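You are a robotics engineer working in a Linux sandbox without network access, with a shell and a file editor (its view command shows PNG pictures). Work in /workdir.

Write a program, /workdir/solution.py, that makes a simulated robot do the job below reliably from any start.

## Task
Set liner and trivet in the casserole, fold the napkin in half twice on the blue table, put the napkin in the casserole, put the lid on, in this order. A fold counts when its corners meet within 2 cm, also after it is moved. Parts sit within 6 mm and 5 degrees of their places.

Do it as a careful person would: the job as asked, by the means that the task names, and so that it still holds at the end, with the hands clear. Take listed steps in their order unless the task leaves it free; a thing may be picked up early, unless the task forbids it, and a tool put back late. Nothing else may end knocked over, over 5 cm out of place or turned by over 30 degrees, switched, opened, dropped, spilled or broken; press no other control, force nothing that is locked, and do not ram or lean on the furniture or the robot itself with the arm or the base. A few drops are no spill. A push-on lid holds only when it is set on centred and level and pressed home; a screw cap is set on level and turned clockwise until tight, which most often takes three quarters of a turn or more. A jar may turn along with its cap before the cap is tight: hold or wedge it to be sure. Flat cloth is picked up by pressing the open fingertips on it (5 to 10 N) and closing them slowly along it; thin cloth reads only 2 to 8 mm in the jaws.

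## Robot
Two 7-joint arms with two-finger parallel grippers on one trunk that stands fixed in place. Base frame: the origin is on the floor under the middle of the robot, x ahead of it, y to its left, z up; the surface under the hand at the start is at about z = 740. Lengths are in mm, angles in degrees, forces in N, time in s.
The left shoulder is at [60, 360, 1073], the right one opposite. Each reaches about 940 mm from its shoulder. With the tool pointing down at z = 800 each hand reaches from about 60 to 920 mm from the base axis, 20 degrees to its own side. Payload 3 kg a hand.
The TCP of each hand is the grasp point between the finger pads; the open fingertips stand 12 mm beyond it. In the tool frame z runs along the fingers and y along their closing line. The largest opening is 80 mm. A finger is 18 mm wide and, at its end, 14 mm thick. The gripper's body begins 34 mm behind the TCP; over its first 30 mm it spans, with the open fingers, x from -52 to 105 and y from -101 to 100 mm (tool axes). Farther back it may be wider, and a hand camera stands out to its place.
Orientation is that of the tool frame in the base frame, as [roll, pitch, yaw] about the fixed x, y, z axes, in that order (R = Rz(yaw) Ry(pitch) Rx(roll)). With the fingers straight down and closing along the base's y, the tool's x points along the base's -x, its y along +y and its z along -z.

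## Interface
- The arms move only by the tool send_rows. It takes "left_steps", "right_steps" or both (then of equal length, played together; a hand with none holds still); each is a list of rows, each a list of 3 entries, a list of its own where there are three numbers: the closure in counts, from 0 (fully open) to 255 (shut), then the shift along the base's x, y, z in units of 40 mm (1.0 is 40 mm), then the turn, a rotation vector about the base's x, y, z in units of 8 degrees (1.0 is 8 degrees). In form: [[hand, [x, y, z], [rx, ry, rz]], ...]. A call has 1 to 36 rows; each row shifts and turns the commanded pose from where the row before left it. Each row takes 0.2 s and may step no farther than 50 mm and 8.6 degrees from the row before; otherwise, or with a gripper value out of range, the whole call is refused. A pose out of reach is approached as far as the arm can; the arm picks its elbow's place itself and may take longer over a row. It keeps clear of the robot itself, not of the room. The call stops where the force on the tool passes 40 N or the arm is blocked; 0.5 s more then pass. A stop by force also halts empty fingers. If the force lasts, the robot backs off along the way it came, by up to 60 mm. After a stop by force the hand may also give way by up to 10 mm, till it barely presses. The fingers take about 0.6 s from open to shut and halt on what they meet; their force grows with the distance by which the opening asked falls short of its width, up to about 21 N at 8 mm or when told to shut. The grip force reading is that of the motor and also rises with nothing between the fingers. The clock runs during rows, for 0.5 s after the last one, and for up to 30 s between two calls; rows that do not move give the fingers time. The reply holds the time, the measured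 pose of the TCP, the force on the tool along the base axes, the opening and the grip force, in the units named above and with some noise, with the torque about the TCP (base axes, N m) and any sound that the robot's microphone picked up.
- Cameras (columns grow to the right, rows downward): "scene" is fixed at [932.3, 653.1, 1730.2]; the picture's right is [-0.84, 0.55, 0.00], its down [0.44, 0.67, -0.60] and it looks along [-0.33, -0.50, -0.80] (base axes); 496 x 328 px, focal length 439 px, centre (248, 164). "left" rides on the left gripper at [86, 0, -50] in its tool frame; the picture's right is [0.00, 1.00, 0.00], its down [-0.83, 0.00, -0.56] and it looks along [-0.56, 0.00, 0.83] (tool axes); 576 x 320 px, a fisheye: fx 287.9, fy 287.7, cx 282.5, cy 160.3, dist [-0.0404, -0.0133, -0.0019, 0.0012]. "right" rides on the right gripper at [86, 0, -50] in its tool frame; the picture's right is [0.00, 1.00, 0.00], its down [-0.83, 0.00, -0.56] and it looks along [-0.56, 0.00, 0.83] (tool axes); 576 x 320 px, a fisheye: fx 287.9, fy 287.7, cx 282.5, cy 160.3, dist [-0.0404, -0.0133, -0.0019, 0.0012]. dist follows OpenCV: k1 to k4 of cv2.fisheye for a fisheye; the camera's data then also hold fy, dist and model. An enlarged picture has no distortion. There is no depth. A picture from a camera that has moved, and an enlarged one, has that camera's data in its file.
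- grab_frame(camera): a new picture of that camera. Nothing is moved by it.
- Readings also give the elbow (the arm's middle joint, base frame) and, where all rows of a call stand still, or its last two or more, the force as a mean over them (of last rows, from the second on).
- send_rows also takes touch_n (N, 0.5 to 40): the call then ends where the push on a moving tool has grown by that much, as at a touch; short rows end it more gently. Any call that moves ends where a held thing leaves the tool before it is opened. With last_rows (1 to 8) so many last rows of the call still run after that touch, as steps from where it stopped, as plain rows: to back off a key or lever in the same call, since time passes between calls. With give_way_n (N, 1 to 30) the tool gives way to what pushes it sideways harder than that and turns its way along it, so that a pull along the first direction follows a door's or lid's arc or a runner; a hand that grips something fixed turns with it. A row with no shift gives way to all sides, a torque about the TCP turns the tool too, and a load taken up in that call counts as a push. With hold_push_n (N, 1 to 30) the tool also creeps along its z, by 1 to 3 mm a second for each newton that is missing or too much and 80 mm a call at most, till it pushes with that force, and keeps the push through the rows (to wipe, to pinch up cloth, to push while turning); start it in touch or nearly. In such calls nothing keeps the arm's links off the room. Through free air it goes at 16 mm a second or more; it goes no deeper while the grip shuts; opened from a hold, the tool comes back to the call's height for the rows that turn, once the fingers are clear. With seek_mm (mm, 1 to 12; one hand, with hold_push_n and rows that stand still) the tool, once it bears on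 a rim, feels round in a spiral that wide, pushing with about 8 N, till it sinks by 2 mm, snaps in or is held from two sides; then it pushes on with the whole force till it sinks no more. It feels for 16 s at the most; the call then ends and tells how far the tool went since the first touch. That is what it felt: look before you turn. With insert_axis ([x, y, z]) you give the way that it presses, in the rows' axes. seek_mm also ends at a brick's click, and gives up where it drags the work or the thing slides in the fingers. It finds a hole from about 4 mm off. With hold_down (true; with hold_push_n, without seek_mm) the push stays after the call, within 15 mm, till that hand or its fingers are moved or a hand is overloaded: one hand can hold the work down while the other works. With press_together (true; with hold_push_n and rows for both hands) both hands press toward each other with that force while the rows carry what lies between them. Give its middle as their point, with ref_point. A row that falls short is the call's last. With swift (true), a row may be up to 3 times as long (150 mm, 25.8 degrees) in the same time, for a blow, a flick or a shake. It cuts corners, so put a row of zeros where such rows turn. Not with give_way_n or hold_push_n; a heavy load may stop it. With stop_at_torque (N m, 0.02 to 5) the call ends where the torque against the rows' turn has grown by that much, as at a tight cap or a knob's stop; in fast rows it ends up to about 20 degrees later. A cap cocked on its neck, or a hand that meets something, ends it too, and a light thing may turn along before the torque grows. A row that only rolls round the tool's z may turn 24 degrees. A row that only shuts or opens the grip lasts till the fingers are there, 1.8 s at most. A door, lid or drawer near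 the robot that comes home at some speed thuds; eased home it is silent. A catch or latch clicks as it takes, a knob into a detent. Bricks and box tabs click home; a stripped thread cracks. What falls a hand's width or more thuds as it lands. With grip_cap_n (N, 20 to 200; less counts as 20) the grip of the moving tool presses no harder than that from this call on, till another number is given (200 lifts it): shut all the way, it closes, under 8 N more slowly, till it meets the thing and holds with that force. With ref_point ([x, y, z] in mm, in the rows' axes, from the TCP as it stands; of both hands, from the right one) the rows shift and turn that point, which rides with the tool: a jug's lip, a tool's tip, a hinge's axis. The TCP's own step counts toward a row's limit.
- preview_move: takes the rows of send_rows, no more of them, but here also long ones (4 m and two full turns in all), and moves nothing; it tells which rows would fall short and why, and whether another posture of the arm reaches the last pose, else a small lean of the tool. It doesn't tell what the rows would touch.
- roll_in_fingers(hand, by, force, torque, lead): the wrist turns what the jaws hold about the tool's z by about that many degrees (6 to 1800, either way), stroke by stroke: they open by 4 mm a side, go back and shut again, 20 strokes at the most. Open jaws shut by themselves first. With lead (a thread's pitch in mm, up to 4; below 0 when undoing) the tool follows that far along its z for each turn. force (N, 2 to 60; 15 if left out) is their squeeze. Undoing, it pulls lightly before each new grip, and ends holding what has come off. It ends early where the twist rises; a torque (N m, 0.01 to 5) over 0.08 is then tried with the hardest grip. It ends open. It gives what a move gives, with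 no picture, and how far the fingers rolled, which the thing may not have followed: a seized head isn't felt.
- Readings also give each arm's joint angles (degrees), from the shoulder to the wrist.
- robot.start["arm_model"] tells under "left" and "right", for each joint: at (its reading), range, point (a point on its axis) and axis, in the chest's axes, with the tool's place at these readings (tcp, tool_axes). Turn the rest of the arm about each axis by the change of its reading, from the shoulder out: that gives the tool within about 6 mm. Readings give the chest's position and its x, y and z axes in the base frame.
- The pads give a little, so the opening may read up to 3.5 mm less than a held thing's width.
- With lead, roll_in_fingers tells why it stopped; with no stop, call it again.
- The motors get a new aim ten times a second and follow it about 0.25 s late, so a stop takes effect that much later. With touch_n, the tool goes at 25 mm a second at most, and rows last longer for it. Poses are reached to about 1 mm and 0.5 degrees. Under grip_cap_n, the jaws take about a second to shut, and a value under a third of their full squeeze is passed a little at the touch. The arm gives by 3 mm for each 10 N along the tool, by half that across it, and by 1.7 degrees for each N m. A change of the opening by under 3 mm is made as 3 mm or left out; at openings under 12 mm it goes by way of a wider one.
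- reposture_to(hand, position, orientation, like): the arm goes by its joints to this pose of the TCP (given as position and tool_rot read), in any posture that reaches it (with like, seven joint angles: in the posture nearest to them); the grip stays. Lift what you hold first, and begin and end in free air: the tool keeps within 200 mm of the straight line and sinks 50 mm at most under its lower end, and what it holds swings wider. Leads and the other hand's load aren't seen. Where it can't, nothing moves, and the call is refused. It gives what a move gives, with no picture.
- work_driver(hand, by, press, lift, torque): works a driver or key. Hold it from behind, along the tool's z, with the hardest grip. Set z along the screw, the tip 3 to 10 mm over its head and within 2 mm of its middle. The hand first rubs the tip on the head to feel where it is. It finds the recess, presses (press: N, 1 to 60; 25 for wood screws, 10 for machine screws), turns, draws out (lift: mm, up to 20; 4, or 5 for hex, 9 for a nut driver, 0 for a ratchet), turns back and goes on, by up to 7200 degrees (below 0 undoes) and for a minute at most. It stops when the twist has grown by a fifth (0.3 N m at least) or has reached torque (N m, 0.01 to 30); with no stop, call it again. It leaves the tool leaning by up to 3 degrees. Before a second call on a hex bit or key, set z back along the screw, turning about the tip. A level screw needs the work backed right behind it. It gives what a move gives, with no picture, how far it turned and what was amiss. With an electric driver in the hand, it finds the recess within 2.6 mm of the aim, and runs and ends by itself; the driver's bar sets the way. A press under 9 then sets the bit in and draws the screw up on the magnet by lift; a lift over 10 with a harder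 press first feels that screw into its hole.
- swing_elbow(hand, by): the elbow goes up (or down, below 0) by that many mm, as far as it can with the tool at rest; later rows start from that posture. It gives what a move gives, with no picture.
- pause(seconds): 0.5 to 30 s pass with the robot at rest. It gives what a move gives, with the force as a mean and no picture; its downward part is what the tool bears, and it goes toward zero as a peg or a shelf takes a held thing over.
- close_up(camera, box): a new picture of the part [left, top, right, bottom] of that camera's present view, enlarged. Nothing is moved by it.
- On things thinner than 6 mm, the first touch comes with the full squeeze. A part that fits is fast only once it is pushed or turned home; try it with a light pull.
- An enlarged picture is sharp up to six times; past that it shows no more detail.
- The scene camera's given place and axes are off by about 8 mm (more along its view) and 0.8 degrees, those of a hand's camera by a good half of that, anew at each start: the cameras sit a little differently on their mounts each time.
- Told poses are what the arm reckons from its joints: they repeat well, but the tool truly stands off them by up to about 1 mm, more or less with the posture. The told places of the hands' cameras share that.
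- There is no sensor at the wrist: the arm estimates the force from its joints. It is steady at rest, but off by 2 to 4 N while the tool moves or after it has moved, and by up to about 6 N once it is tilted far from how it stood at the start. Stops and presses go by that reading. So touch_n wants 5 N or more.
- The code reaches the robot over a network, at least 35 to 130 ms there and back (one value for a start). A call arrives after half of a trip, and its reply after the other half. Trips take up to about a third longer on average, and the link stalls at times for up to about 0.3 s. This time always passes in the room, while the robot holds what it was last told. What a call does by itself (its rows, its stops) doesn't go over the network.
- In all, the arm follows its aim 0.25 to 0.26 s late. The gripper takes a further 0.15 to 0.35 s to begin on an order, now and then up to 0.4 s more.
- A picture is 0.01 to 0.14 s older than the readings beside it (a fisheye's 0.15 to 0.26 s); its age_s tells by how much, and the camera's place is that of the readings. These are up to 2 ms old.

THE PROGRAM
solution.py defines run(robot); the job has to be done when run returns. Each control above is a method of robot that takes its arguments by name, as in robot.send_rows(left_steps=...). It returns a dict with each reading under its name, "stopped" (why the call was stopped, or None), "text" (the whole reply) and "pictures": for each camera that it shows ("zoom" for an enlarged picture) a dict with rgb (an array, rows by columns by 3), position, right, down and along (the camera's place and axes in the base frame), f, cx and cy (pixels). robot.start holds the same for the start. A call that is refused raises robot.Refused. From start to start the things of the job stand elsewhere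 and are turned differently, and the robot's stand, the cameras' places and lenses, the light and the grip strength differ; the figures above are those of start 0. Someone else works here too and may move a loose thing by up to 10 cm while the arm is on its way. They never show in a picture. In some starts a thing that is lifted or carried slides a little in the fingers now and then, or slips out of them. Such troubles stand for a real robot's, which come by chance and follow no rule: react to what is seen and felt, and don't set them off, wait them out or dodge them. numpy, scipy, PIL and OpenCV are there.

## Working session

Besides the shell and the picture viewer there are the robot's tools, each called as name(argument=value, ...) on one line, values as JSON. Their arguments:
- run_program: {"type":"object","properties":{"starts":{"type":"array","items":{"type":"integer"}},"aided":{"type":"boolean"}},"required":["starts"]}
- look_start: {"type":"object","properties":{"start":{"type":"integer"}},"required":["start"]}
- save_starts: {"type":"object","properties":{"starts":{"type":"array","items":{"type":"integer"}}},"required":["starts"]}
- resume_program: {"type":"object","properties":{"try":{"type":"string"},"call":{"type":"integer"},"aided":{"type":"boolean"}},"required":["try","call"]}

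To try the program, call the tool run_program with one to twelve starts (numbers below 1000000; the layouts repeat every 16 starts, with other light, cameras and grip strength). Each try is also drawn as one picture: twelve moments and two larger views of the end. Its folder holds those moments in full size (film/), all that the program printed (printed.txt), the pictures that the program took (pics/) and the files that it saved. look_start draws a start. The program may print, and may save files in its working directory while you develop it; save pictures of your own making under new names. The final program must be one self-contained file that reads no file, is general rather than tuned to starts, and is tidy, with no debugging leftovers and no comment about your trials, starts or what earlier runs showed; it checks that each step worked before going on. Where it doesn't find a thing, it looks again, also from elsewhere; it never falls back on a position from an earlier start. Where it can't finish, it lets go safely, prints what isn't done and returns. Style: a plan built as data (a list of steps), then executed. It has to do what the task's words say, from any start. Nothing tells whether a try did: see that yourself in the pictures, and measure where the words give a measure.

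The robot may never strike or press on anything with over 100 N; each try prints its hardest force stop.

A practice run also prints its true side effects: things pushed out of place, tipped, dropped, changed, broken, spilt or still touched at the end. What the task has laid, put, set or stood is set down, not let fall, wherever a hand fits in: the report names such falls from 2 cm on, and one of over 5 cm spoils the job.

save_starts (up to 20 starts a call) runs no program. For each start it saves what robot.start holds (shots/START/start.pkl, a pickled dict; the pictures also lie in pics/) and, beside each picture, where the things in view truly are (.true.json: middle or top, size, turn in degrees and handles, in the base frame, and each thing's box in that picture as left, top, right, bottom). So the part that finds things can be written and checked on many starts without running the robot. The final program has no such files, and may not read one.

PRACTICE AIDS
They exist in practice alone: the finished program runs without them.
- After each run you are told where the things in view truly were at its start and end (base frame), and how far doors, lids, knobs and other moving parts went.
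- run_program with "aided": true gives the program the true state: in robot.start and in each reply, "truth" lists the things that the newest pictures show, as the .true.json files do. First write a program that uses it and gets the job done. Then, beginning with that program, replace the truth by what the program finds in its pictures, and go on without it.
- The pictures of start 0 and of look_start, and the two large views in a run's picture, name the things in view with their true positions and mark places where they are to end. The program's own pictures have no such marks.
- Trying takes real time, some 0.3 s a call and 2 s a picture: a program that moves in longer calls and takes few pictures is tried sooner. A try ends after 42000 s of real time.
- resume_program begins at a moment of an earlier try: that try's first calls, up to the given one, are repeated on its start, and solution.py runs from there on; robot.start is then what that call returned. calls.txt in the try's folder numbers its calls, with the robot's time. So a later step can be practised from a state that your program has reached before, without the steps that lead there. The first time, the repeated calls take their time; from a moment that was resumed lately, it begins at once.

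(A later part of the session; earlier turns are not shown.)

```bash
cd /workdir/dev; cat src/b_vision.py
```

```text
# ---------------------------------------------------------------- pictures

TABLE_COLOUR = np.array([0.72, 0.86, 1.0])
CLOTH_Z = TABLE_Z + 2


def colour_gains(rgb):
    """Gains that give the table, the bluest large area of a picture, its usual colour."""
    pixels = cv2.GaussianBlur(rgb, (0, 0), 1.5).reshape(-1, 3).astype(float)
    pixels = pixels[pixels.min(1) > 25]
    warmth = pixels[:, 0] / pixels[:, 2]
    table = np.median(pixels[warmth < np.percentile(warmth, 30)], axis=0)
    return TABLE_COLOUR / table * table[2]


def mounted(picture, mount):
    """The camera's place and axes, corrected by a shift and a turn in its own axes."""
    told = np.array([picture['right'], picture['down'], picture['along']], float)
    return picture['position'] + mount[:3] @ told, turn(mount[3:], 1) @ told


class View:
    """A hand camera's picture, sorted by colour, that can be read at points of the room."""

    def __init__(self, picture, gains, mount):
        self.picture = picture
        self.eye, self.axes = mounted(picture, mount)
        rgb = cv2.GaussianBlur(picture['rgb'].astype(np.float32), (0, 0), 0.6) * gains
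        red, green, blue = np.moveaxis(rgb, -1, 0) + 2
        self.area = {'red': red > 1.4 * green,
                     'yellow': (green - blue > 0.13 * (red + green + blue) + 6) & (red < 1.4 * green),
                     'steel': (red > 0.87 * blue) & (red < 1.25 * green) & (green < 1.25 * blue),
                     'blue': red < 0.82 * blue}
        self.contrast = {'red': red - 1.15 * green, 'steel': rgb.min(-1)}

    def read(self, image, points):
        """The values of image where the points appear in it; NaN for those out of view."""
        lens = self.picture
        x, y, z = np.moveaxis((points - self.eye) @ self.axes.T, -1, 0)
        side = np.hypot(x, y) + 1e-9
        angle = np.arctan2(side, z)
        bent = angle * np.polyval([*lens['dist'][::-1], 1], angle ** 2) / side
        where = [lens['cy'] + lens['fy'] * bent * y - 0.5, lens['cx'] + lens['f'] * bent * x - 0.5]
        values = ndimage.map_coordinates(image.astype(np.float32), where, order=1, cval=np.nan)
        return np.where(angle < np.radians(62), values, np.nan)


def grid(centre, half, step):
    """A level square of points."""
    span = np.arange(-half, half + step / 2, step)
    return centre + np.stack(np.meshgrid(span, span, 0.0, indexing='ij'), -1)[:, :, 0]


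def meet(eye, rays, point, normal=UP):
    """Where rays from eye meet a plane."""
    return eye + rays * ((point - eye) @ normal / (rays @ normal))[..., None]


# ---------------------------------------------------------------- round things

Part = namedtuple('Part', 'name colour radius height')
CASSEROLE = Part('casserole', 'red', 124.0, 56.0)
LINER = Part('liner', 'steel', 116.0, 54.0)
TRIVET = Part('trivet', 'steel', 105.0, 20.0)
LID = Part('lid', 'red', 120.0, 10.0)
NAPKIN = Part('napkin', 'yellow', 130.0, CLOTH_Z - TABLE_Z)
KNOB = Part('lid', 'steel', 19.5, 46.0)
CASSEROLE_FOOT = Part('casserole', 'red', 118.0, 0.0)
SPOKES = 180


class Ring(namedtuple('Ring', 'centre normal', defaults=[UP])):
    """The pose of a part's rim."""

    @property
    def tilt(self):
        return np.degrees(np.arccos(min(self.normal[2], 1)))

    def spokes(self, count):
        angles = np.linspace(0, 2 * np.pi, count, endpoint=False)
        return np.column_stack([np.cos(angles), np.sin(angles), 0 * angles]) @ swing(UP, self.normal).T


def match_outline(view, part, guess, reach):
    """The ring near guess at which the part's colour ends best, and the share of it that does."""
    step = max(reach / 55, 2)
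    centres = grid(guess.centre, reach, step).reshape(-1, 1, 3)
    spokes, area = guess.spokes(36), view.area[part.colour]
    inside = view.read(area, centres + spokes * (part.radius - 1.5 - step / 2))
    outside = centres + spokes * (part.radius + 2 + step / 2)
    beyond = np.fmin(view.read(area, outside), view.read(area, outside - guess.normal * part.height))
    ends = inside * (1 - beyond)
    share = np.nansum(ends, 1) / np.maximum(np.isfinite(ends).sum(1), 20)
    share = ndimage.gaussian_filter(share.reshape(2 * [int(np.sqrt(len(share)))]), 0.5).ravel()
    best = guess._replace(centre=centres[share.argmax(), 0])
    return match_outline(view, part, best, 3 * step) if step > 2 else (best, share.max())


def rim_rays(view, part, ring, span):
    """Rays to the sharpest edge within span of the ring, wherever there is one."""
    spokes, radii = ring.spokes(SPOKES), part.radius + np.arange(-span - 2, span + 2.1, 0.2)
    profile = view.read(view.contrast[part.colour], ring.centre + spokes[:, None] * radii[:, None])
    drop = np.nan_to_num(-ndimage.gaussian_filter1d(profile, 3, axis=1, order=1)[:, 9:-9] / 0.2)
    peak = drop.argmax(1)
    found = (drop.max(1) > 2) & (peak > 0) & (peak < drop.shape[1] - 1)
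    return (ring.centre + spokes * radii[peak + 9, None] - view.eye)[found]


def fit_rim(views, part, ring, spans, level=True):
    """Fits the ring to the rim's edge; also gives the share of the rim that lies on an edge.

    A level ring keeps its height; any other is free to rise and tilt.
    """
    def moved(x):
        _, dx, dy, dz, roll, pitch = np.pad(x, (0, 6 - len(x)))
        return Ring(ring.centre + [dx, dy, dz], turn([roll, pitch, 0], 1) @ ring.normal)

    def misfit(x):
        centre, normal = moved(x)
        radii = [np.linalg.norm(meet(view.eye, r, centre, normal) - centre, axis=1) for view, r in zip(views, rays)]
        return np.append(np.concatenate(radii) - part.radius - x[0], np.full(3, 0.3 * x[0]))

    for span in spans:
        rays = [rim_rays(view, part, ring, span) for view in views]
        if min(map(len, rays)) < SPOKES / 6:
            return ring, 0.0
        most = np.array([2.5, 12, 12, 12, 8, 8])[:3 if level else 6]
        fit = least_squares(misfit, 0 * most, bounds=(-most, most), loss='cauchy', f_scale=span / 5, xtol=1e-3)
        ring = moved(fit.x)
    rays = [rim_rays(view, part, ring, 5) for view in views]
    return ring, (np.abs(misfit(fit.x[:1])) < 1).sum() / SPOKES / len(views)


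def fit_level_rim(view, part, guess):
    """Fits a level rim that is within about 5 mm of the guess, keeping clear of other edges."""
    starts = [guess] + [guess + 2.5 * heading(angle) for angle in range(0, 360, 60)]
    return max((fit_rim([view], part, Ring(start), (3, 2.5)) for start in starts), key=lambda fit: fit[1])


def find_level_rim(view, part, near, support=0.45):
    """The middle of a level rim at the height of near and within 130 mm of it, or None."""
    ring, share = match_outline(view, part, Ring(near), 130)
    ring, seen = fit_level_rim(view, part, ring.centre)
    return ring.centre if share > 0.4 and seen > support else None


def fit_loose_rim(views, part, guess):
    """Fits a rim that may be some way off the guess in place, height and tilt."""
    shifts = [np.zeros(3)] + [12 * way * sign for way in np.eye(3) for sign in (1, -1)]
    leans = [np.eye(3)] + [turn(heading(angle), 9) for angle in range(0, 360, 90)]
    fits = []
    for lean in leans:
        for shift in shifts:
            start = Ring(guess.centre + shift, lean @ guess.normal)
            fits.append(fit_rim(views, part, start, (9, 6, 4, 2.5), level=False))
            if fits[-1][1] > 0.5:
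                return fits[-1]
    return max(fits, key=lambda fit: fit[1])


def find_fallen_rim(views, part, near, prop):
    """The rim of a part that lies within 100 mm of near, at any height and tilted to or from prop, or None."""
    spots = grid(at(near, TABLE_Z + part.height), 100, 4).reshape(-1, 1, 3)
    outward = (spots - prop) * [1, 1, 0] / (apart(spots, prop)[..., None] + 1e-9)
    forward, sideways, _ = Ring(near).spokes(30).T[..., None]
    images = [ndimage.gaussian_filter(view.contrast[part.colour], 1.5) for view in views]
    guesses = []
    for tilt in np.radians(range(-30, 41, 5)):
        spokes = forward * (outward * np.cos(tilt) - UP * np.sin(tilt)) + sideways * np.cross(UP, outward)
        for rise in range(0, 70, 8):
            inside, outside = (spots + UP * rise + spokes * (part.radius + off) for off in (-2.5, 3.5))
            drops = [view.read(image, inside) - view.read(image, outside) for view, image in zip(views, images)]
            score = np.nansum(np.clip(drops, 0, 15), (0, 2))
            best = score.argmax()
            normal = UP * np.cos(tilt) + outward[best, 0] * np.sin(tilt)
            guesses.append((score[best], Ring(spots[best, 0] + UP * rise, normal)))
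    guesses.sort(key=lambda guess: -guess[0])
    fits = [fit_rim(views, part, ring, (6, 4, 2.5), level=False) for _, ring in guesses[:8]]
    ring, support = max(fits, key=lambda fit: fit[1])
    return ring if support > 0.4 else None


def count_holes(view, centre):
    """The number of small dark spots around centre: the trivet has them, the liner's floor has none."""
    points = grid(centre, 90, 1)
    grey = np.nan_to_num(view.read(view.contrast['steel'], points))
    spots, _ = ndimage.label((grey < 0.7 * ndimage.grey_closing(grey, 13)) & (apart(points, centre) < 75))
    return np.sum(np.bincount(spots.ravel())[1:] >= 4)


# ---------------------------------------------------------------- cloth

def cloth_area(view, near, reach, step):
    """A level grid, and its largest patch of yellow with the stripes between."""
    points = grid(near, reach, step)
    yellow = ndimage.binary_opening(view.read(view.area['yellow'], points) > 0.5, np.ones((3, 3)))
    labels, count = ndimage.label(ndimage.maximum_filter(yellow, int(28 / step)))
    if count == 0:
        return points, yellow
    return points, yellow & (labels == np.bincount(labels[yellow]).argmax())


class Cloth(namedtuple('Cloth', 'centre line width length')):
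    """A cloth's outline: its width lies along the bearing line, its length at right angles."""

    def measures(self, width, length):
        return abs(self.width - width) < 18 and abs(self.length - length) < 18


def find_cloth(view, near, line):
    """The outline of the cloth, with the axis nearest to line as its own, or None."""
    points, cloth = cloth_area(view, near, 260, 0.8)
    if cloth.sum() * 0.8 ** 2 < 4000:
        return None
    points = points[cloth]
    box = cv2.boxPoints(cv2.minAreaRect(points[:, :2].astype(np.float32)))
    line += (bearing(box[1] - box[0]) - line + 45) % 90 - 45
    corners = []
    for quarter in range(4):
        outward = heading(line + 45 + 90 * quarter)
        out = points @ outward
        corners.append(points[out > out.max() - 1.5].mean(0) + outward * 1.5)
    a, b, c, d = corners
    width, length = (a + d - b - c) / 2, (a + b - c - d) / 2
    line = bearing(width + turn(UP, -90) @ length)
    return Cloth(np.mean(corners, axis=0), line, np.linalg.norm(width), np.linalg.norm(length))


def cloth_ends(view, position, line):
    """How far the cloth reaches behind and ahead of the fingers at position."""
    ahead, along = np.arange(-175, 175, 0.5), np.arange(-18, 19.0)
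    points = at(position, CLOTH_Z + 1) + ahead[:, None, None] * heading(line + 90) + along[:, None] * heading(line)
    reached = ahead[(view.read(view.area['yellow'], points) > 0.5).sum(1) >= 3]
    return np.array([-reached.min(), reached.max()]) if len(reached) else np.zeros(2)


def table_edge(view, near):
    """The x at which the table begins."""
    points = grid(at(near, TABLE_Z), 320, 2)
    labels, _ = ndimage.label(ndimage.binary_opening(view.read(view.area['blue'], points) > 0.5, np.ones((5, 5))))
    table = labels == np.bincount(labels[labels > 0], minlength=1).argmax()
    return points[int(np.percentile(table.argmax(0)[table.any(0)], 20)), 0, 0]


def check_middles(view, near):
    """The middles of the yellow checks of the flat napkin, the largest check first."""
    points, cloth = cloth_area(view, near, 230, 0.8)
    labels, count = ndimage.label(cloth)
    checks = sorted((points[labels == k + 1] for k in range(count)), key=len, reverse=True)
    return np.array([check.mean(0) for check in checks if len(check) > 100]).reshape(-1, 3)


def fit_mount(views, near):
    """The camera's mount error under which all views put the napkin's checks at the same places.

    Also gives by how much they still disagree.
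    """
    seen = [check_middles(view, near) for view in views]
    if min(map(len, seen)) < 12:
        return np.zeros(6), np.inf
    pattern = max(seen, key=len)
    rays = np.full((len(views), len(pattern), 3), np.nan)
    for row, view, middles in zip(rays, views, seen):
        gaps = apart((middles - middles[0])[:, None], pattern - pattern[0])
        close = gaps.min(1) < 8
        row[gaps.argmin(1)[close]] = (middles[close] - view.eye) @ view.axes.T
    usable = np.isfinite(rays[..., 0])

    def scatter(mount):
        cameras = [mounted(view.picture, mount) for view in views]
        places = np.array([meet(eye, row @ axes, near) for row, (eye, axes) in zip(rays, cameras)])
        return (places - np.nanmean(places, 0))[usable][:, :2].ravel()

    fit = least_squares(scatter, np.zeros(6), loss='soft_l1', f_scale=0.4)
    return fit.x, np.percentile(np.abs(fit.fun), 85)
```

```bash
cd /workdir/dev; cat src/c_eyes.py
```

```text
# ---------------------------------------------------------------- looking

CAMERA = np.array([86.0, 0.0, -50.0])
LOOKING_LEAN = -27.0
SURVEY = [(hand, np.array([x, SIDE[hand] * y, TABLE_Z]))
          for x, y in ((570, 330), (830, 100), (450, 80), (820, 380), (450, 380)) for hand in HANDS]

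# Where the left camera aims from the napkin's middle, from what height and with what yaw.
CALIBRATION_VIEWS = [((0, 130, 0), 440, 0), ((0, 0, 0), 350, 0), ((-110, 0, 0), 400, -85),
                     ((0, 130, 0), 440, -170), ((0, 0, 0), 340, -170)]

# Where the left camera stands to look at a part that the other hand holds, and at one that has fallen.
SIDE_VIEWS = [(-100, 280, 260), (130, 250, 300)]
FALLEN_VIEWS = [(-130, -30, 330), (30, 150, 330)]


def mirrored(vector, hand):
    """A vector given for the left hand, for either."""
    return np.multiply(vector, [1.0, SIDE[hand], 1.0])


class Eyes:
    """Finds things with the hand cameras and remembers where they were last seen."""

    def __init__(self, arms):
        self.arms = arms
        self.gains = {}
        self.mount = {hand: np.zeros(6) for hand in HANDS}
        self.top = {part: TABLE_Z + part.height for part in (CASSEROLE, LINER, TRIVET, LID, NAPKIN)}
        self.places = {}
        self.doubted = {}
        self.table_edge = None

    def views(self, hands):
        self.arms.robot.pause(seconds=0.5)
        views = []
        for hand in hands:
            picture = self.arms.robot.grab_frame(camera=hand)['pictures'][hand]
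            if hand not in self.gains:
                self.gains[hand] = colour_gains(picture['rgb'])
            views.append(View(picture, self.gains[hand], self.mount[hand]))
        return views

    def look(self, hand, target, offset, yaw):
        """Looks at target from target + offset, or from as near to there as the arm gets."""
        homeward = unit(at(shoulder(hand) - target - offset, 0))
        for pull in range(0, 400, 20):
            eye = target + offset + pull * homeward
            rot = swing(-UP, unit(target - eye)) @ tool(yaw, LOOKING_LEAN)
            position = eye - rot @ CAMERA
            if reach_left(hand, position, rot) > 20:
                break
        self.arms.travel(hand, position, rot, 80)
        return self.views([hand])[0]

    def look_down(self, hand, target, height, yaw=0.0):
        self.arms.make_way(hand, target)
        return self.look(hand, target, UP * height, yaw)

    def look_from_side(self, hand, target):
        return [self.look(hand, target, mirrored(offset, hand), -90 * SIDE[hand]) for offset in SIDE_VIEWS]

    def survey(self, *parts):
        """Looks over the table from one spot after another till these things are found."""
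        best = dict.fromkeys(parts, 0.5)
        for hand, spot in SURVEY:
            view = self.look_down(hand, spot, 450)
            for part in parts:
                near = at(spot, self.top[part])
                if part is NAPKIN:
                    points, cloth = cloth_area(view, near, 440, 3)
                    place, share = points[cloth].sum(0) / max(cloth.sum(), 1), cloth.sum() / 1000
                else:
                    (place, _), share = match_outline(view, part, Ring(near), 440)
                if share > best[part]:
                    best[part], self.places[part] = share, place
            if min(best.values()) > 0.75:
                return
        for part in parts:
            if part not in self.places:
                raise Trouble(f'the {part.name} is not to be seen')

    def locate(self, part, measure):
        """Measures a thing from right above it; looks around if it is not where it was.

        measure(hand, near) gives the thing's middle, or None, and what else it found.
        """
        for _ in range(4):
            if part not in self.places:
                self.survey(part)
            near = self.places.pop(part)
            centre, found = measure(nearer_hand(near), near)
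            if centre is not None:
                self.places[part] = centre
                if apart(centre, near) < 30:
                    return found
        raise Trouble(f'the {part.name} is not to be found')

    def locate_rim(self, part):
        def measure(hand, near):
            centre = find_level_rim(self.look_down(hand, near, 330, -60 * SIDE[hand]), part, near)
            return centre, centre
        return self.locate(part, measure)

    def locate_fallen(self, hand, part, near, prop):
        """The rim of a part that has fallen at near and rests on the thing at prop, or else None."""
        target = at(near, prop[2])
        self.arms.make_way(hand, target)
        views = [self.look(hand, target, mirrored(offset, hand), -60 * SIDE[hand]) for offset in FALLEN_VIEWS]
        ring = find_fallen_rim(views, part, near, prop)
        return ring if ring is not None and ring.centre[2] > TABLE_Z + part.height + 6 else None

    def locate_cloth(self, line, height=400):
        def measure(hand, near):
            view = self.look_down(hand, near, height, line - 180 * (hand == 'left'))
            if self.table_edge is None:
                self.table_edge = table_edge(view, near)
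            cloth = find_cloth(view, near, line)
            return cloth and cloth.centre, cloth
        return self.locate(NAPKIN, measure)

    def seen_twice(self, part, centre):
        """Notes a place that a close look did not bear out; tells whether it was the same last time."""
        last, self.doubted[part] = self.doubted.get(part), centre
        return last is not None and apart(last, centre) < 3

    def calibrate(self, hand):
        """Finds how the hand's camera really sits from several views of the flat napkin."""
        near = self.locate_cloth(90).centre
        views = [self.look_down(hand, near + mirrored(aim, hand), height, yaw * SIDE[hand])
                 for aim, height, yaw in CALIBRATION_VIEWS]
        mount, scatter = fit_mount(views, near)
        if scatter > 0.9:
            raise Trouble(f'the views of the {hand} camera disagree')
        self.mount[hand] = mount
```

```bash
cd /workdir/dev; cat src/d_job.py
```

```text
# ---------------------------------------------------------------- rigid parts

CARRY_Z = CLEAR_Z - 15

# The hand's place from the middle of a level rim, its orientation there, and that to carry the part in.
Grip = namedtuple('Grip', 'offset rot carrying')


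def rim_grips(around, yaw, tilt, radius, depth):
    """Grips on a rim, given for the left hand."""
    def grips(hand, centre):
        side = SIDE[hand]
        for angle in (0, 25, -25, 50, -50, 75, -75):
            offset = heading(side * around + angle) * radius - UP * depth
            yield Grip(offset, tool(side * yaw + angle, 0, side * tilt), tool(side * yaw))
    return grips


def knob_grips(hand, centre):
    """Grips on the lid's knob, with the wrist leaning ever more toward the shoulder."""
    for lean in range(20, 42, 2):
        rot = tool(bearing(centre - shoulder(hand)) - 180 * SIDE[hand], -lean)
        yield Grip(UP * 27, rot, rot)


# How a part is set in: into what, the height of its rim once it is seated, the rim that shows
# it to be so, the grips to choose from, the jaws' opening before, on and after the part, and how
# far it may still be above its seat when the hand touches down. The liner and the trivet leave no
# room for a finger beside them, so the outer fingertip comes down on the rim below. The trivet
# hangs tilted for that, with its far side close to the liner's floor.
Setting = namedtuple('Setting', 'part into seat mark grips opening held release drop')
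LINER_IN = Setting(LINER, CASSEROLE, TABLE_Z + 62, LINER, rim_grips(180, -90, 0, 108.5, 10), 33, (1, 6), 12, 25)
TRIVET_IN = Setting(TRIVET, LINER, TABLE_Z + 32, TRIVET, rim_grips(90, 0, 12, 102, 2.5), 33, (1, 6), 17, 32)
LID_ON = Setting(LID, LINER, TABLE_Z + 64, KNOB, knob_grips, 70, (33, 42), 70, 7)


class Setter:
    """Picks up a round part and sets it in or on the casserole."""

    def __init__(self, arms, eyes, setting):
        self.arms, self.eyes, self.setting, self.part = arms, eyes, setting, setting.part
        self.hand = self.home = self.place = self.grip = self.in_hand = self.left_at = None

    def run(self):
        if self.left_at is not None and apart(self.left_at, self.place) < CASSEROLE.radius + self.part.radius + 20:
            if self.seated():
                return
            self.retrieve()
        self.place = self.eyes.locate_rim(self.setting.into)
        self.choose_grip()
        self.approach(Ring(self.home))
        if not self.still_there():
            raise Trouble(f'the {self.part.name} has been moved')
        self.take(Ring(self.home))
        try:
            self.lift()
            self.lower(self.align())
        except Trouble:
            self.put_back()
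            raise
        finally:
            self.let_go()
        if not self.seated():
            raise Trouble(f'the {self.part.name} is not seated')

    def retrieve(self):
        """Takes the part back to the table if it has come to lie on the casserole or to lean on it."""
        ring = self.eyes.locate_fallen(self.hand, self.part, self.left_at, self.place)
        if ring is not None:
            self.grip = self.free_grip(ring)
            if self.grip is None:
                raise Trouble(f'the fingers cannot get at the fallen {self.part.name}')
            self.approach(ring)
            self.take(ring)
            try:
                self.lift()
                self.put_back()
            finally:
                self.let_go()

    def holds(self):
        least, most = self.setting.held
        return least < self.arms.width(self.hand) < most

    def expected_ring(self):
        position, rot = self.arms.pose(self.hand)
        return Ring(position + rot @ self.in_hand.centre, rot @ self.in_hand.normal)

    def note_ring(self, ring):
        position, rot = self.arms.pose(self.hand)
        self.in_hand = Ring((ring.centre - position) @ rot, ring.normal @ rot)

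    def pose_on(self, ring, grip):
        lie = swing(UP, ring.normal)
        return ring.centre + lie @ grip.offset, lie @ grip.rot

    def free_grip(self, ring):
        """The first grip that is clear of the casserole's rim and within reach, at ring and on the table."""
        for grip in self.setting.grips(self.hand, self.home):
            poses = [self.pose_on(where, grip) for where in (ring, Ring(self.home))]
            tips = poses[0][0] - UP * FINGERTIP
            clear = tips[2] > self.place[2] or abs(apart(tips, self.place) - LINER.radius) > 40
            if clear and all(reach_left(self.hand, *pose) > 12 for pose in poses):
                return grip
        return None

    def choose_grip(self):
        """Finds the part on the table and a grip on it for the nearer hand."""
        for _ in range(3):
            self.home = self.eyes.locate_rim(self.part)
            self.hand = nearer_hand(self.home)
            self.grip = self.free_grip(Ring(self.home))
            if self.grip is not None:
                return
            self.draw_near(self.home)
        raise Trouble(f'the {self.part.name} is out of reach')

    def draw_near(self, centre):
        """Slides the part toward the shoulder, with the fingertips pressed on its near side."""
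        arms, hand = self.arms, self.hand
        home = bearing(shoulder(hand) - centre)
        ways = [50 * heading(home + angle) for angle in (0, 20, -20, 40, -40, 60, -60)]
        shift = max(ways, key=lambda way: min(apart(centre + way, self.eyes.places[CASSEROLE]), 265))
        spot = centre + unit(shift) * (self.part.radius - 35)
        rot = tool(home + 180 - 180 * SIDE[hand], -20)
        arms.make_way(hand, spot)
        arms.travel(hand, at(spot, CLEAR_Z), rot, 30)
        arms.move(hand, spot + UP * 50)
        if arms.feel_down(hand, centre[2] + 5, 2.5):
            arms.drag(hand, shift, 9)
        arms.raise_to(hand, centre[2] + 70, 10)
        self.eyes.places[self.part] = centre + shift

    def approach(self, ring):
        position, rot = self.pose_on(ring, self.grip)
        above = position + ring.normal * 55
        self.arms.make_way(self.hand, ring.centre)
        self.arms.travel(self.hand, at(above, max(CLEAR_Z, above[2] + 60)), rot, self.setting.opening)
        self.arms.move(self.hand, above, rot)

    def still_there(self):
        now = find_level_rim(self.eyes.views([self.hand])[0], self.part, self.home, support=0.15)
        return (now is not None and apart(now, self.home) < 8) or self.eyes.seen_twice(self.part, self.home)

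    def take(self, ring):
        arms, hand, (position, _) = self.arms, self.hand, self.pose_on(ring, self.grip)
        arms.feel_to(hand, position)
        if np.linalg.norm(arms.pose(hand)[0] - position) > 3.5:
            raise Trouble(f'the fingers landed on the {self.part.name}')
        arms.grip([hand], 0)
        if not self.holds():
            raise Trouble(f'the fingers missed the {self.part.name}')
        self.note_ring(ring)

    def lift(self):
        z = self.arms.pose(self.hand)[0][2]
        self.arms.raise_to(self.hand, z + 30, 5)
        self.arms.raise_to(self.hand, max(z + 100, CARRY_Z), 12)

    def bring(self, goal):
        """Moves the hand so that the part's rim comes to goal."""
        (position, rot), ring = self.arms.pose(self.hand), self.expected_ring()
        correction = swing(ring.normal, goal.normal)
        self.arms.move(self.hand, goal.centre + correction @ (position - ring.centre), correction @ rot, 8)

    def align(self):
        """Holds the part right over its place, as seen by the other hand."""
        place, carrying = self.place, self.grip.carrying
        normal = carrying @ self.in_hand.normal
        sag = self.part.radius * np.linalg.norm(normal[:2])
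        goal = Ring(place + UP * (20 + sag) + normal * self.part.height, normal)
        self.arms.make_way(self.hand, place)
        if not self.holds():
            raise Trouble(f'the {self.part.name} has slipped out')
        self.arms.move(self.hand, goal.centre - carrying @ self.in_hand.centre, carrying, 20)
        for _ in range(4):
            views = self.eyes.look_from_side(other(self.hand), (goal.centre + place) / 2)
            foot, _ = match_outline(views[0], CASSEROLE_FOOT, Ring(at(place, TABLE_Z + 5)), 110)
            if apart(foot.centre, place) > 9:
                raise Trouble('the casserole has been moved')
            ring, support = fit_loose_rim(views, self.part, self.expected_ring())
            if support < 0.35 or not self.holds():
                raise Trouble(f'the {self.part.name} is not where the hand should hold it')
            self.note_ring(ring)
            self.bring(goal)
            if np.linalg.norm(ring.centre - goal.centre) < 3 and np.linalg.norm(ring.normal - normal) < 0.025:
                return goal
        raise Trouble(f'the {self.part.name} keeps sliding in the fingers')

    def lower(self, ring):
        seated = self.setting.seat + self.arms.pose(self.hand)[0][2] - ring.centre[2]
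        if not self.arms.feel_down(self.hand, seated + self.setting.drop + 6):
            self.arms.feel_down(self.hand, seated - 10, 1.5)
        if self.holds() and self.expected_ring().centre[2] > self.setting.seat + self.setting.drop:
            raise Trouble(f'the {self.part.name} caught on the way down')

    def let_go(self):
        """Eases off what the fingers have touched, opens them and lifts the hand."""
        arms, hand = self.arms, self.hand
        self.left_at = self.expected_ring().centre
        self.eyes.places[self.part] = at(self.left_at, self.home[2])
        eased = arms.pose(hand)[0] + UP
        for _ in range(3):
            arms.move(hand, eased, step=4)
            if not arms.grip([hand], self.setting.release):
                break
        arms.raise_to(hand, eased[2] + 30, 8)
        arms.raise_to(hand, CLEAR_Z)

    def put_back(self):
        """Lowers the part, if it is still held, to where it stood on the table."""
        if self.holds():
            arms, hand, (position, rot) = self.arms, self.hand, self.pose_on(Ring(self.home), self.grip)
            arms.raise_to(hand, CARRY_Z, 10)
            arms.move(hand, at(position, arms.pose(hand)[0][2]), rot, 20)
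            arms.feel_down(hand, position[2] - 3, 3)

    def seated(self):
        """Looks whether the part sits level and centred in its seat."""
        eyes, mark, hand = self.eyes, self.setting.mark, nearer_hand(self.place)
        seat = at(self.place, self.setting.seat + mark.height - self.part.height)
        view = eyes.look_down(hand, seat, 330, -60 * SIDE[hand])
        ring, support = fit_level_rim(view, mark, seat)
        if support < 0.5 or apart(ring.centre, seat) > 5 or (self.part is TRIVET and count_holes(view, seat) < 9):
            return False
        eyes.top[self.part], eyes.places[self.part] = self.setting.seat, at(ring.centre, self.setting.seat)
        eyes.places[CASSEROLE] = at(seat, eyes.top[CASSEROLE])
        return True


# ---------------------------------------------------------------- the napkin

HAND_BODY = np.array([[x, y, -34] for x in (-52, 35) for y in (-101, -50, 0, 50, 101)]
                     + [[x, y, -34] for x in (70, 105) for y in (-45, 0, 45)], float)
TOUCH_Z = CLOTH_Z + FINGERTIP
TRIVET_FLOOR = TRIVET_IN.seat - 15


def rectangle(line, width, behind, ahead):
    return np.array([heading(line) * u + heading(line + 90) * v
                     for u in np.linspace(-width / 2, width / 2, 7) for v in np.linspace(-behind, ahead, 5)])


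# A fold pinches up the cloth's middle line with both hands, lifts it till the halves hang side
# by side, and draws it down along the table. A Fold holds the cloth's width and length before
# it, the hands' place at the pinch, how far ahead of the middle line they aim, the jaws' openings
# to try there and the push, the least that each hand's jaws read with all layers between them,
# the hands' way down and the room that the cloth takes meanwhile, both about the spot where it
# comes to lie, and the hands' next place.
Fold = namedtuple('Fold', 'size pinch aim openings push thickness way step footprint then')
FIRST_PINCH = Pair(0, 0, TOUCH_Z, 90, 170)
SECOND_PINCH = Pair(0, 0, TOUCH_Z, 135, 100, 8)
FIRST_END = Pair(0, 0, TOUCH_Z + 5, 45, 166).shifted(45)
SECOND_END = Pair(0, 0, TOUCH_Z + 12, 100, 98, 8, 22).shifted(45)
FIRST_FOLD = Fold((260, 260), FIRST_PINCH, 1, (38, 42, 35), 8, {'left': 1.2, 'right': 1.2},
                  [FIRST_END.shifted(-162, 126), FIRST_END], 10,
                  rectangle(FIRST_END.line, 262, 116, 66), SECOND_PINCH)
SECOND_FOLD = Fold((130, 260), SECOND_PINCH, -2.5, (41, 44, 38), 10, {'left': 1.4, 'right': 2.1},
                   [SECOND_END.shifted(*key) for key in ((-192, 118), (-102, 84), (-32, 18), (0, 0))], 7,
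                   rectangle(SECOND_END.line, 134, 136, 100), SECOND_END.shifted(10, tilt=0))
FOUR_LAYERS = {'left': 1.4, 'right': 2.45}
CRUMPLED = 7.2

# The elbows are swung out while the hands work side by side, which keeps the wrists apart.
SWIVEL = {'left': 65, 'right': 30}
RIDGE_LIFT = 24.0
SCOOP_TILT = 10.0

# How far a fingertip is slipped under the folded napkin and how high it lifts the crease, try by try.
SCOOPS = [(15, 11), (19, 15), (12, 8)]

# The hands' way into the casserole, as (ahead, up, tilt) from the trivet's middle. The hem is let
# down behind the casserole and drawn in over its rim, so that all layers trail and none turns under.
OVER_THE_RIM = [(-146, 178, 24), (-146, 128, 24), (-90, 126, 22), (-55, 102, 18), (-25, 68, 15),
                (0, 47, 15), (23, 34, 15), (45, 25, 15)]


class Folder:
    """Folds the napkin and lays it in the casserole, with both hands."""

    def __init__(self, arms, eyes):
        self.arms, self.eyes = arms, eyes
        self.openings = {fold.size: cycle(fold.openings) for fold in (FIRST_FOLD, SECOND_FOLD)}
        self.aims = {fold.size: fold.aim for fold in (FIRST_FOLD, SECOND_FOLD)}
        self.scoops = cycle(SCOOPS)
        self.lifted_for = None
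        self.stowed_at = None

    def room(self, spots, footprint, poses):
        """For each spot, the least margin that cloth and hands have about it."""
        casserole, lid = self.eyes.places[CASSEROLE], self.eyes.places[LID]
        cloth = spots[:, None] + footprint
        margins = [apart(cloth, casserole).min(1) - CASSEROLE.radius, apart(cloth, lid).min(1) - LID.radius,
                   cloth[..., 0].min(1) - self.eyes.table_edge + 15]
        for hand, (position, rot) in poses:
            body = spots[:, None] + position + HAND_BODY @ rot.T
            margins += [reach_left(hand, spots + position, rot),
                        np.where(body[..., 2] < TABLE_Z + 72, apart(body, casserole) - CASSEROLE.radius, np.inf).min(1),
                        np.where(body[..., 2] < TABLE_Z + 56, apart(body, lid) - 20, np.inf).min(1)]
        return np.min(margins, axis=0)

    def free_spot(self, fold, near):
        spots = grid(np.array([600.0, 0, 0]), 400, 5).reshape(-1, 3)
        poses = [pose for pair in (*fold.way, fold.then) for pose in pair.poses().items()]
        return spots[np.argmax(np.minimum(self.room(spots, fold.footprint, poses), 35) - 0.03 * apart(spots, near))]

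    def with_room(self, pair, height=400):
        """The cloth's outline, after sliding it to where both hands can get at it if need be."""
        for _ in range(3):
            cloth = self.eyes.locate_cloth(pair.line, height)
            footprint = rectangle(cloth.line, cloth.width - 20, cloth.length / 2 - 10, cloth.length / 2 - 10)
            shifts = np.array([heading(cloth.line + 90 * k) * d for d in (0, *range(30, 120, 5)) for k in range(4)])
            room = self.room(at(cloth.centre, 0) + shifts, footprint, pair._replace(line=cloth.line).poses().items())
            shift = shifts[np.argmax(np.minimum(room, 18) - 0.02 * apart(shifts, [0, 0]))]
            if room[0] > 8 or not shift.any():
                return cloth
            self.slide(cloth, shift)
        raise Trouble('there is no room for the hands at the napkin')

    def slide(self, cloth, shift):
        """Draws the cloth over the table by pressing two fingertips on its leading edge."""
        arms, way, hand = self.arms, unit(shift), nearer_hand(cloth.centre)
        along = abs(way @ heading(cloth.line)) > 0.7
        spot = cloth.centre + way * ((cloth.width if along else cloth.length) / 2 - 30)
        rot = tool(cloth.line - 90 * (not along) - 180 * (hand == 'left' and along))
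        arms.make_way(hand, spot)
        arms.travel(hand, at(spot, CLEAR_Z), rot, 80)
        arms.move(hand, at(spot, TOUCH_Z + 5), rot, 12)
        arms.drag(hand, shift, 6)
        arms.raise_to(hand, TOUCH_Z + 45, 10)
        self.eyes.places[NAPKIN] = cloth.centre + shift

    def come_down(self, pair, opening):
        """Brings the hands together high up, and down to pair."""
        wide = pair._replace(gap=260, z=CLEAR_Z, tilt=0)
        closer = pair._replace(gap=max(pair.gap, 150), z=TABLE_Z + 95)
        for hand in sorted(HANDS, key=lambda hand: apart(self.arms.pose(hand)[0], pair)):
            self.arms.travel(hand, *uncramped(hand, *wide.poses()[hand]), opening, SWIVEL[hand])
        self.arms.move_all(closer.poses(), 12)
        self.arms.move_pair([closer, pair._replace(z=TABLE_Z + 60), pair], 6)

    def still_there(self, cloth):
        """Whether the cloth lies under the fingers as it was seen from above, or was seen so twice."""
        view, position = self.eyes.views(['right'])[0], self.arms.pose('right')[0]
        behind, ahead = cloth_ends(view, position, cloth.line)
        outside, _ = cloth_ends(view, position, cloth.line - 90)
        along, forward, _ = (position - cloth.centre) @ turn(UP, cloth.line)
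        as_seen = (abs(ahead - behind + 2 * forward) < 9 and abs(behind + ahead - cloth.length) < 30
                   and abs(outside - along - cloth.width / 2) < 10)
        return as_seen or self.eyes.seen_twice(NAPKIN, cloth.centre)

    def holds(self, thickness):
        """Whether both hands have all layers flat between their jaws."""
        return all(thickness[hand] < self.arms.width(hand) < CRUMPLED for hand in HANDS)

    def unevenness(self, line):
        """How much longer the cloth is ahead of the fingers than behind them, at the worse hand."""
        ends = [cloth_ends(view, self.arms.pose(hand)[0], line) for hand, view in zip(HANDS, self.eyes.views(HANDS))]
        return max((ahead - behind for behind, ahead in ends), key=abs)

    def pinch(self, pair, fold, opening):
        """Gathers the cloth between the fingertips and lifts the ridge; a bad gather is smoothed out."""
        arms, lifted = self.arms, pair.shifted(up=RIDGE_LIFT)
        arms.slide_jaws([opening] * 8, hold_push_n=fold.push)
        arms.slide_jaws([*range(opening - 4, 12, -4), 0, 0, 0], hold_push_n=fold.push)
        arms.move_pair([pair, lifted], 4)
        uneven = self.unevenness(pair.line)
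        if not self.holds(fold.thickness) or abs(uneven) > 14:
            self.aims[fold.size] += 2.5 * np.sign(uneven) * (abs(uneven) > 14)
            arms.move_pair([lifted, pair.shifted(up=4)], 4)
            arms.slide_jaws([0] * 6, hold_push_n=fold.push)
            arms.slide_jaws(range(14, opening + 6, 4), hold_push_n=fold.push)
            arms.slide_jaws([opening + 4] * 3, UP * 16)
            raise Trouble('the pinch did not gather all layers evenly')

    def carry(self, keys, step):
        """Takes the held cloth through keys; where the arms cannot, they lower it as far as it goes."""
        try:
            self.arms.move_pair(keys, step)
        except Trouble:
            poses = {hand: self.arms.pose(hand) for hand in HANDS}
            low = {hand: (at(position, min(position[2], TOUCH_Z + 12)), rot) for hand, (position, rot) in poses.items()}
            self.arms.follow(self.arms.line_to(low, 5), touch_n=6)
            raise

    def release(self, pair, opening=30):
        """Opens the jaws and takes the hands up and away from the crease."""
        self.arms.grip(HANDS, opening)
        off = pair.shifted(opening / 2, 40)
        self.arms.move_pair([pair, off])
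        self.arms.move_pair([off, off._replace(z=CLEAR_Z, tilt=0, gap=pair.gap + 100)], 25)

    def folded(self, fold):
        return self.eyes.locate_cloth(fold.then.line).measures(130, fold.size[0])

    def fold(self, fold):
        if self.lifted_for is fold and self.folded(fold):
            return
        cloth = self.with_room(fold.pinch)
        if not cloth.measures(*fold.size):
            raise Trouble('the napkin does not lie as it should for this fold')
        spot = self.free_spot(fold, cloth.centre)
        pair = fold.pinch.about(cloth.centre)._replace(line=cloth.line).shifted(self.aims[fold.size])
        opening = next(self.openings[fold.size])
        self.come_down(pair.shifted(up=6), opening)
        if not self.still_there(cloth):
            raise Trouble('the napkin has been moved')
        self.pinch(pair, fold, opening)
        self.lifted_for, self.eyes.places[NAPKIN] = fold, at(spot, CLOTH_Z)
        way = [key.about(spot) for key in fold.way]
        held = pair.shifted(up=RIDGE_LIFT, gap=way[0].gap)
        self.carry([held, held._replace(z=TOUCH_Z + 132), way[0]], 10)
        self.carry(way, fold.step)
        self.release(way[-1])
        if not self.folded(fold):
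            raise Trouble('the corners do not meet')

    def scoop(self, cloth):
        """Slips a fingertip of each hand under the folded napkin's crease and grips it."""
        ahead = heading(cloth.line + 90)
        sine, cosine = np.sin(np.radians(SCOOP_TILT)), np.cos(np.radians(SCOOP_TILT))
        closing, fingers = ahead * cosine - UP * sine, -ahead * sine - UP * cosine
        crease = at(cloth.centre + ahead * cloth.length / 2, CLOTH_Z + 14 * sine)

        def front_tip_at(forward, up, opening):
            position = crease + ahead * forward + UP * up - closing * opening / 2 - fingers * FINGERTIP
            return Pair(*position, cloth.line, SECOND_END.gap, SECOND_END.lean, SCOOP_TILT)

        depth, lift = next(self.scoops)
        before, under, shut = front_tip_at(6, 0, 60), front_tip_at(-depth, lift, 60), front_tip_at(-depth - 8, lift, 4)
        self.come_down(before, 60)
        self.arms.move_pair([before, front_tip_at(-5, 0, 60), under], 3)
        self.arms.slide_jaws([*range(54, 11, -6), 0, 0], np.subtract(shut[:3], under[:3]))
        self.arms.slide_jaws([0] * 3)
        if not self.holds(FOUR_LAYERS):
            self.release(shut)
            raise Trouble('the fingers did not get the whole crease')
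        return shut

    def bring_over_casserole(self, pair):
        """Carries the napkin to hang over the casserole; gives the hands' place at the trivet's middle."""
        place, high = self.eyes.places[LINER], TRIVET_FLOOR + FINGERTIP + 185
        hanging = pair.shifted(-70, tilt=0, z=high)
        self.carry([pair, pair.shifted(-10, 20), hanging._replace(z=TABLE_Z + 145), hanging], 10)
        for _ in range(3):
            middle = Pair(*place[:2], TRIVET_FLOOR + FINGERTIP, facing(place), pair.gap, pair.lean)
            above = middle.shifted(-68, z=high, tilt=10)
            self.carry([hanging, above], 15)
            now = find_level_rim(self.eyes.views(['right'])[0], LINER, place, support=0.3)
            if now is None or apart(now, place) < 6:
                break
            hanging, place = above, now
        return middle, above

    def lay_in_casserole(self):
        self.eyes.locate_rim(LINER)
        cloth = self.with_room(SECOND_FOLD.then, 300)
        if not cloth.measures(130, 130):
            raise Trouble('the napkin does not lie folded')
        middle, above = self.bring_over_casserole(self.scoop(cloth))
        way = [middle.shifted(ahead, up, tilt=tilt) for ahead, up, tilt in OVER_THE_RIM]
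        self.carry([above, *way], 7)
        self.stowed_at = middle
        self.eyes.top[NAPKIN] = TRIVET_FLOOR + 8
        self.eyes.places[NAPKIN] = at(middle, self.eyes.top[NAPKIN])
        self.release(way[-1], 22)

    def stow(self):
        if self.stowed_at is None:
            self.lay_in_casserole()
        cloth = self.eyes.locate_cloth(self.stowed_at.line, 330)
        if apart(cloth.centre, self.stowed_at) > 25 or not cloth.measures(130, 130):
            raise Trouble('the napkin does not lie folded in the casserole')


# ---------------------------------------------------------------- the plan

class Job:
    """The actions that the plan's steps name."""

    def __init__(self, robot):
        self.arms = Arms(robot)
        self.eyes = Eyes(self.arms)
        self.folder = Folder(self.arms, self.eyes)
        self.setters = {}

    def find(self, *parts):
        self.eyes.survey(*parts)

    def calibrate(self, hand):
        self.eyes.calibrate(hand)

    def set_in(self, setting):
        self.setters.setdefault(setting.part, Setter(self.arms, self.eyes, setting)).run()

    def fold(self, fold):
        self.folder.fold(fold)

    def stow(self):
        self.folder.stow()

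    def clear_hands(self):
        """Lets go of whatever the fingers are on and lifts both hands clear."""
        shut = [hand for hand in HANDS if self.arms.width(hand) < 25]
        if shut:
            self.arms.grip(shut, 30)
        low = {hand: self.arms.pose(hand) for hand in HANDS if self.arms.pose(hand)[0][2] < CLEAR_Z - 5}
        if low:
            self.arms.follow(self.arms.line_to({h: (at(p, CLEAR_Z), rot) for h, (p, rot) in low.items()}, 12))


Step = namedtuple('Step', 'title action arguments tries')
PLAN = [
    Step('find the things', Job.find, (CASSEROLE, LINER, TRIVET, LID, NAPKIN), 2),
    Step('calibrate the left camera', Job.calibrate, ('left',), 4),
    Step('calibrate the right camera', Job.calibrate, ('right',), 4),
    Step('set the liner in the casserole', Job.set_in, (LINER_IN,), 6),
    Step('set the trivet in the liner', Job.set_in, (TRIVET_IN,), 6),
    Step('fold the napkin in half', Job.fold, (FIRST_FOLD,), 6),
    Step('fold the napkin in half again', Job.fold, (SECOND_FOLD,), 10),
    Step('put the napkin in the casserole', Job.stow, (), 7),
    Step('put the lid on', Job.set_in, (LID_ON,), 6),
]


def carry_out(job, step):
    for _ in range(step.tries):
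        try:
            step.action(job, *step.arguments)
            return True
        except (Trouble, job.arms.robot.Refused) as trouble:
            print(f'{step.title}: {trouble}')
            job.clear_hands()
    return False


def run(robot):
    job = Job(robot)
    for number, step in enumerate(PLAN):
        if not carry_out(job, step):
            print('Not done:', '; '.join(left.title for left in PLAN[number:]))
            break
    else:
        print('Done.')
    for hand in HANDS:
        job.arms.park(hand)
```

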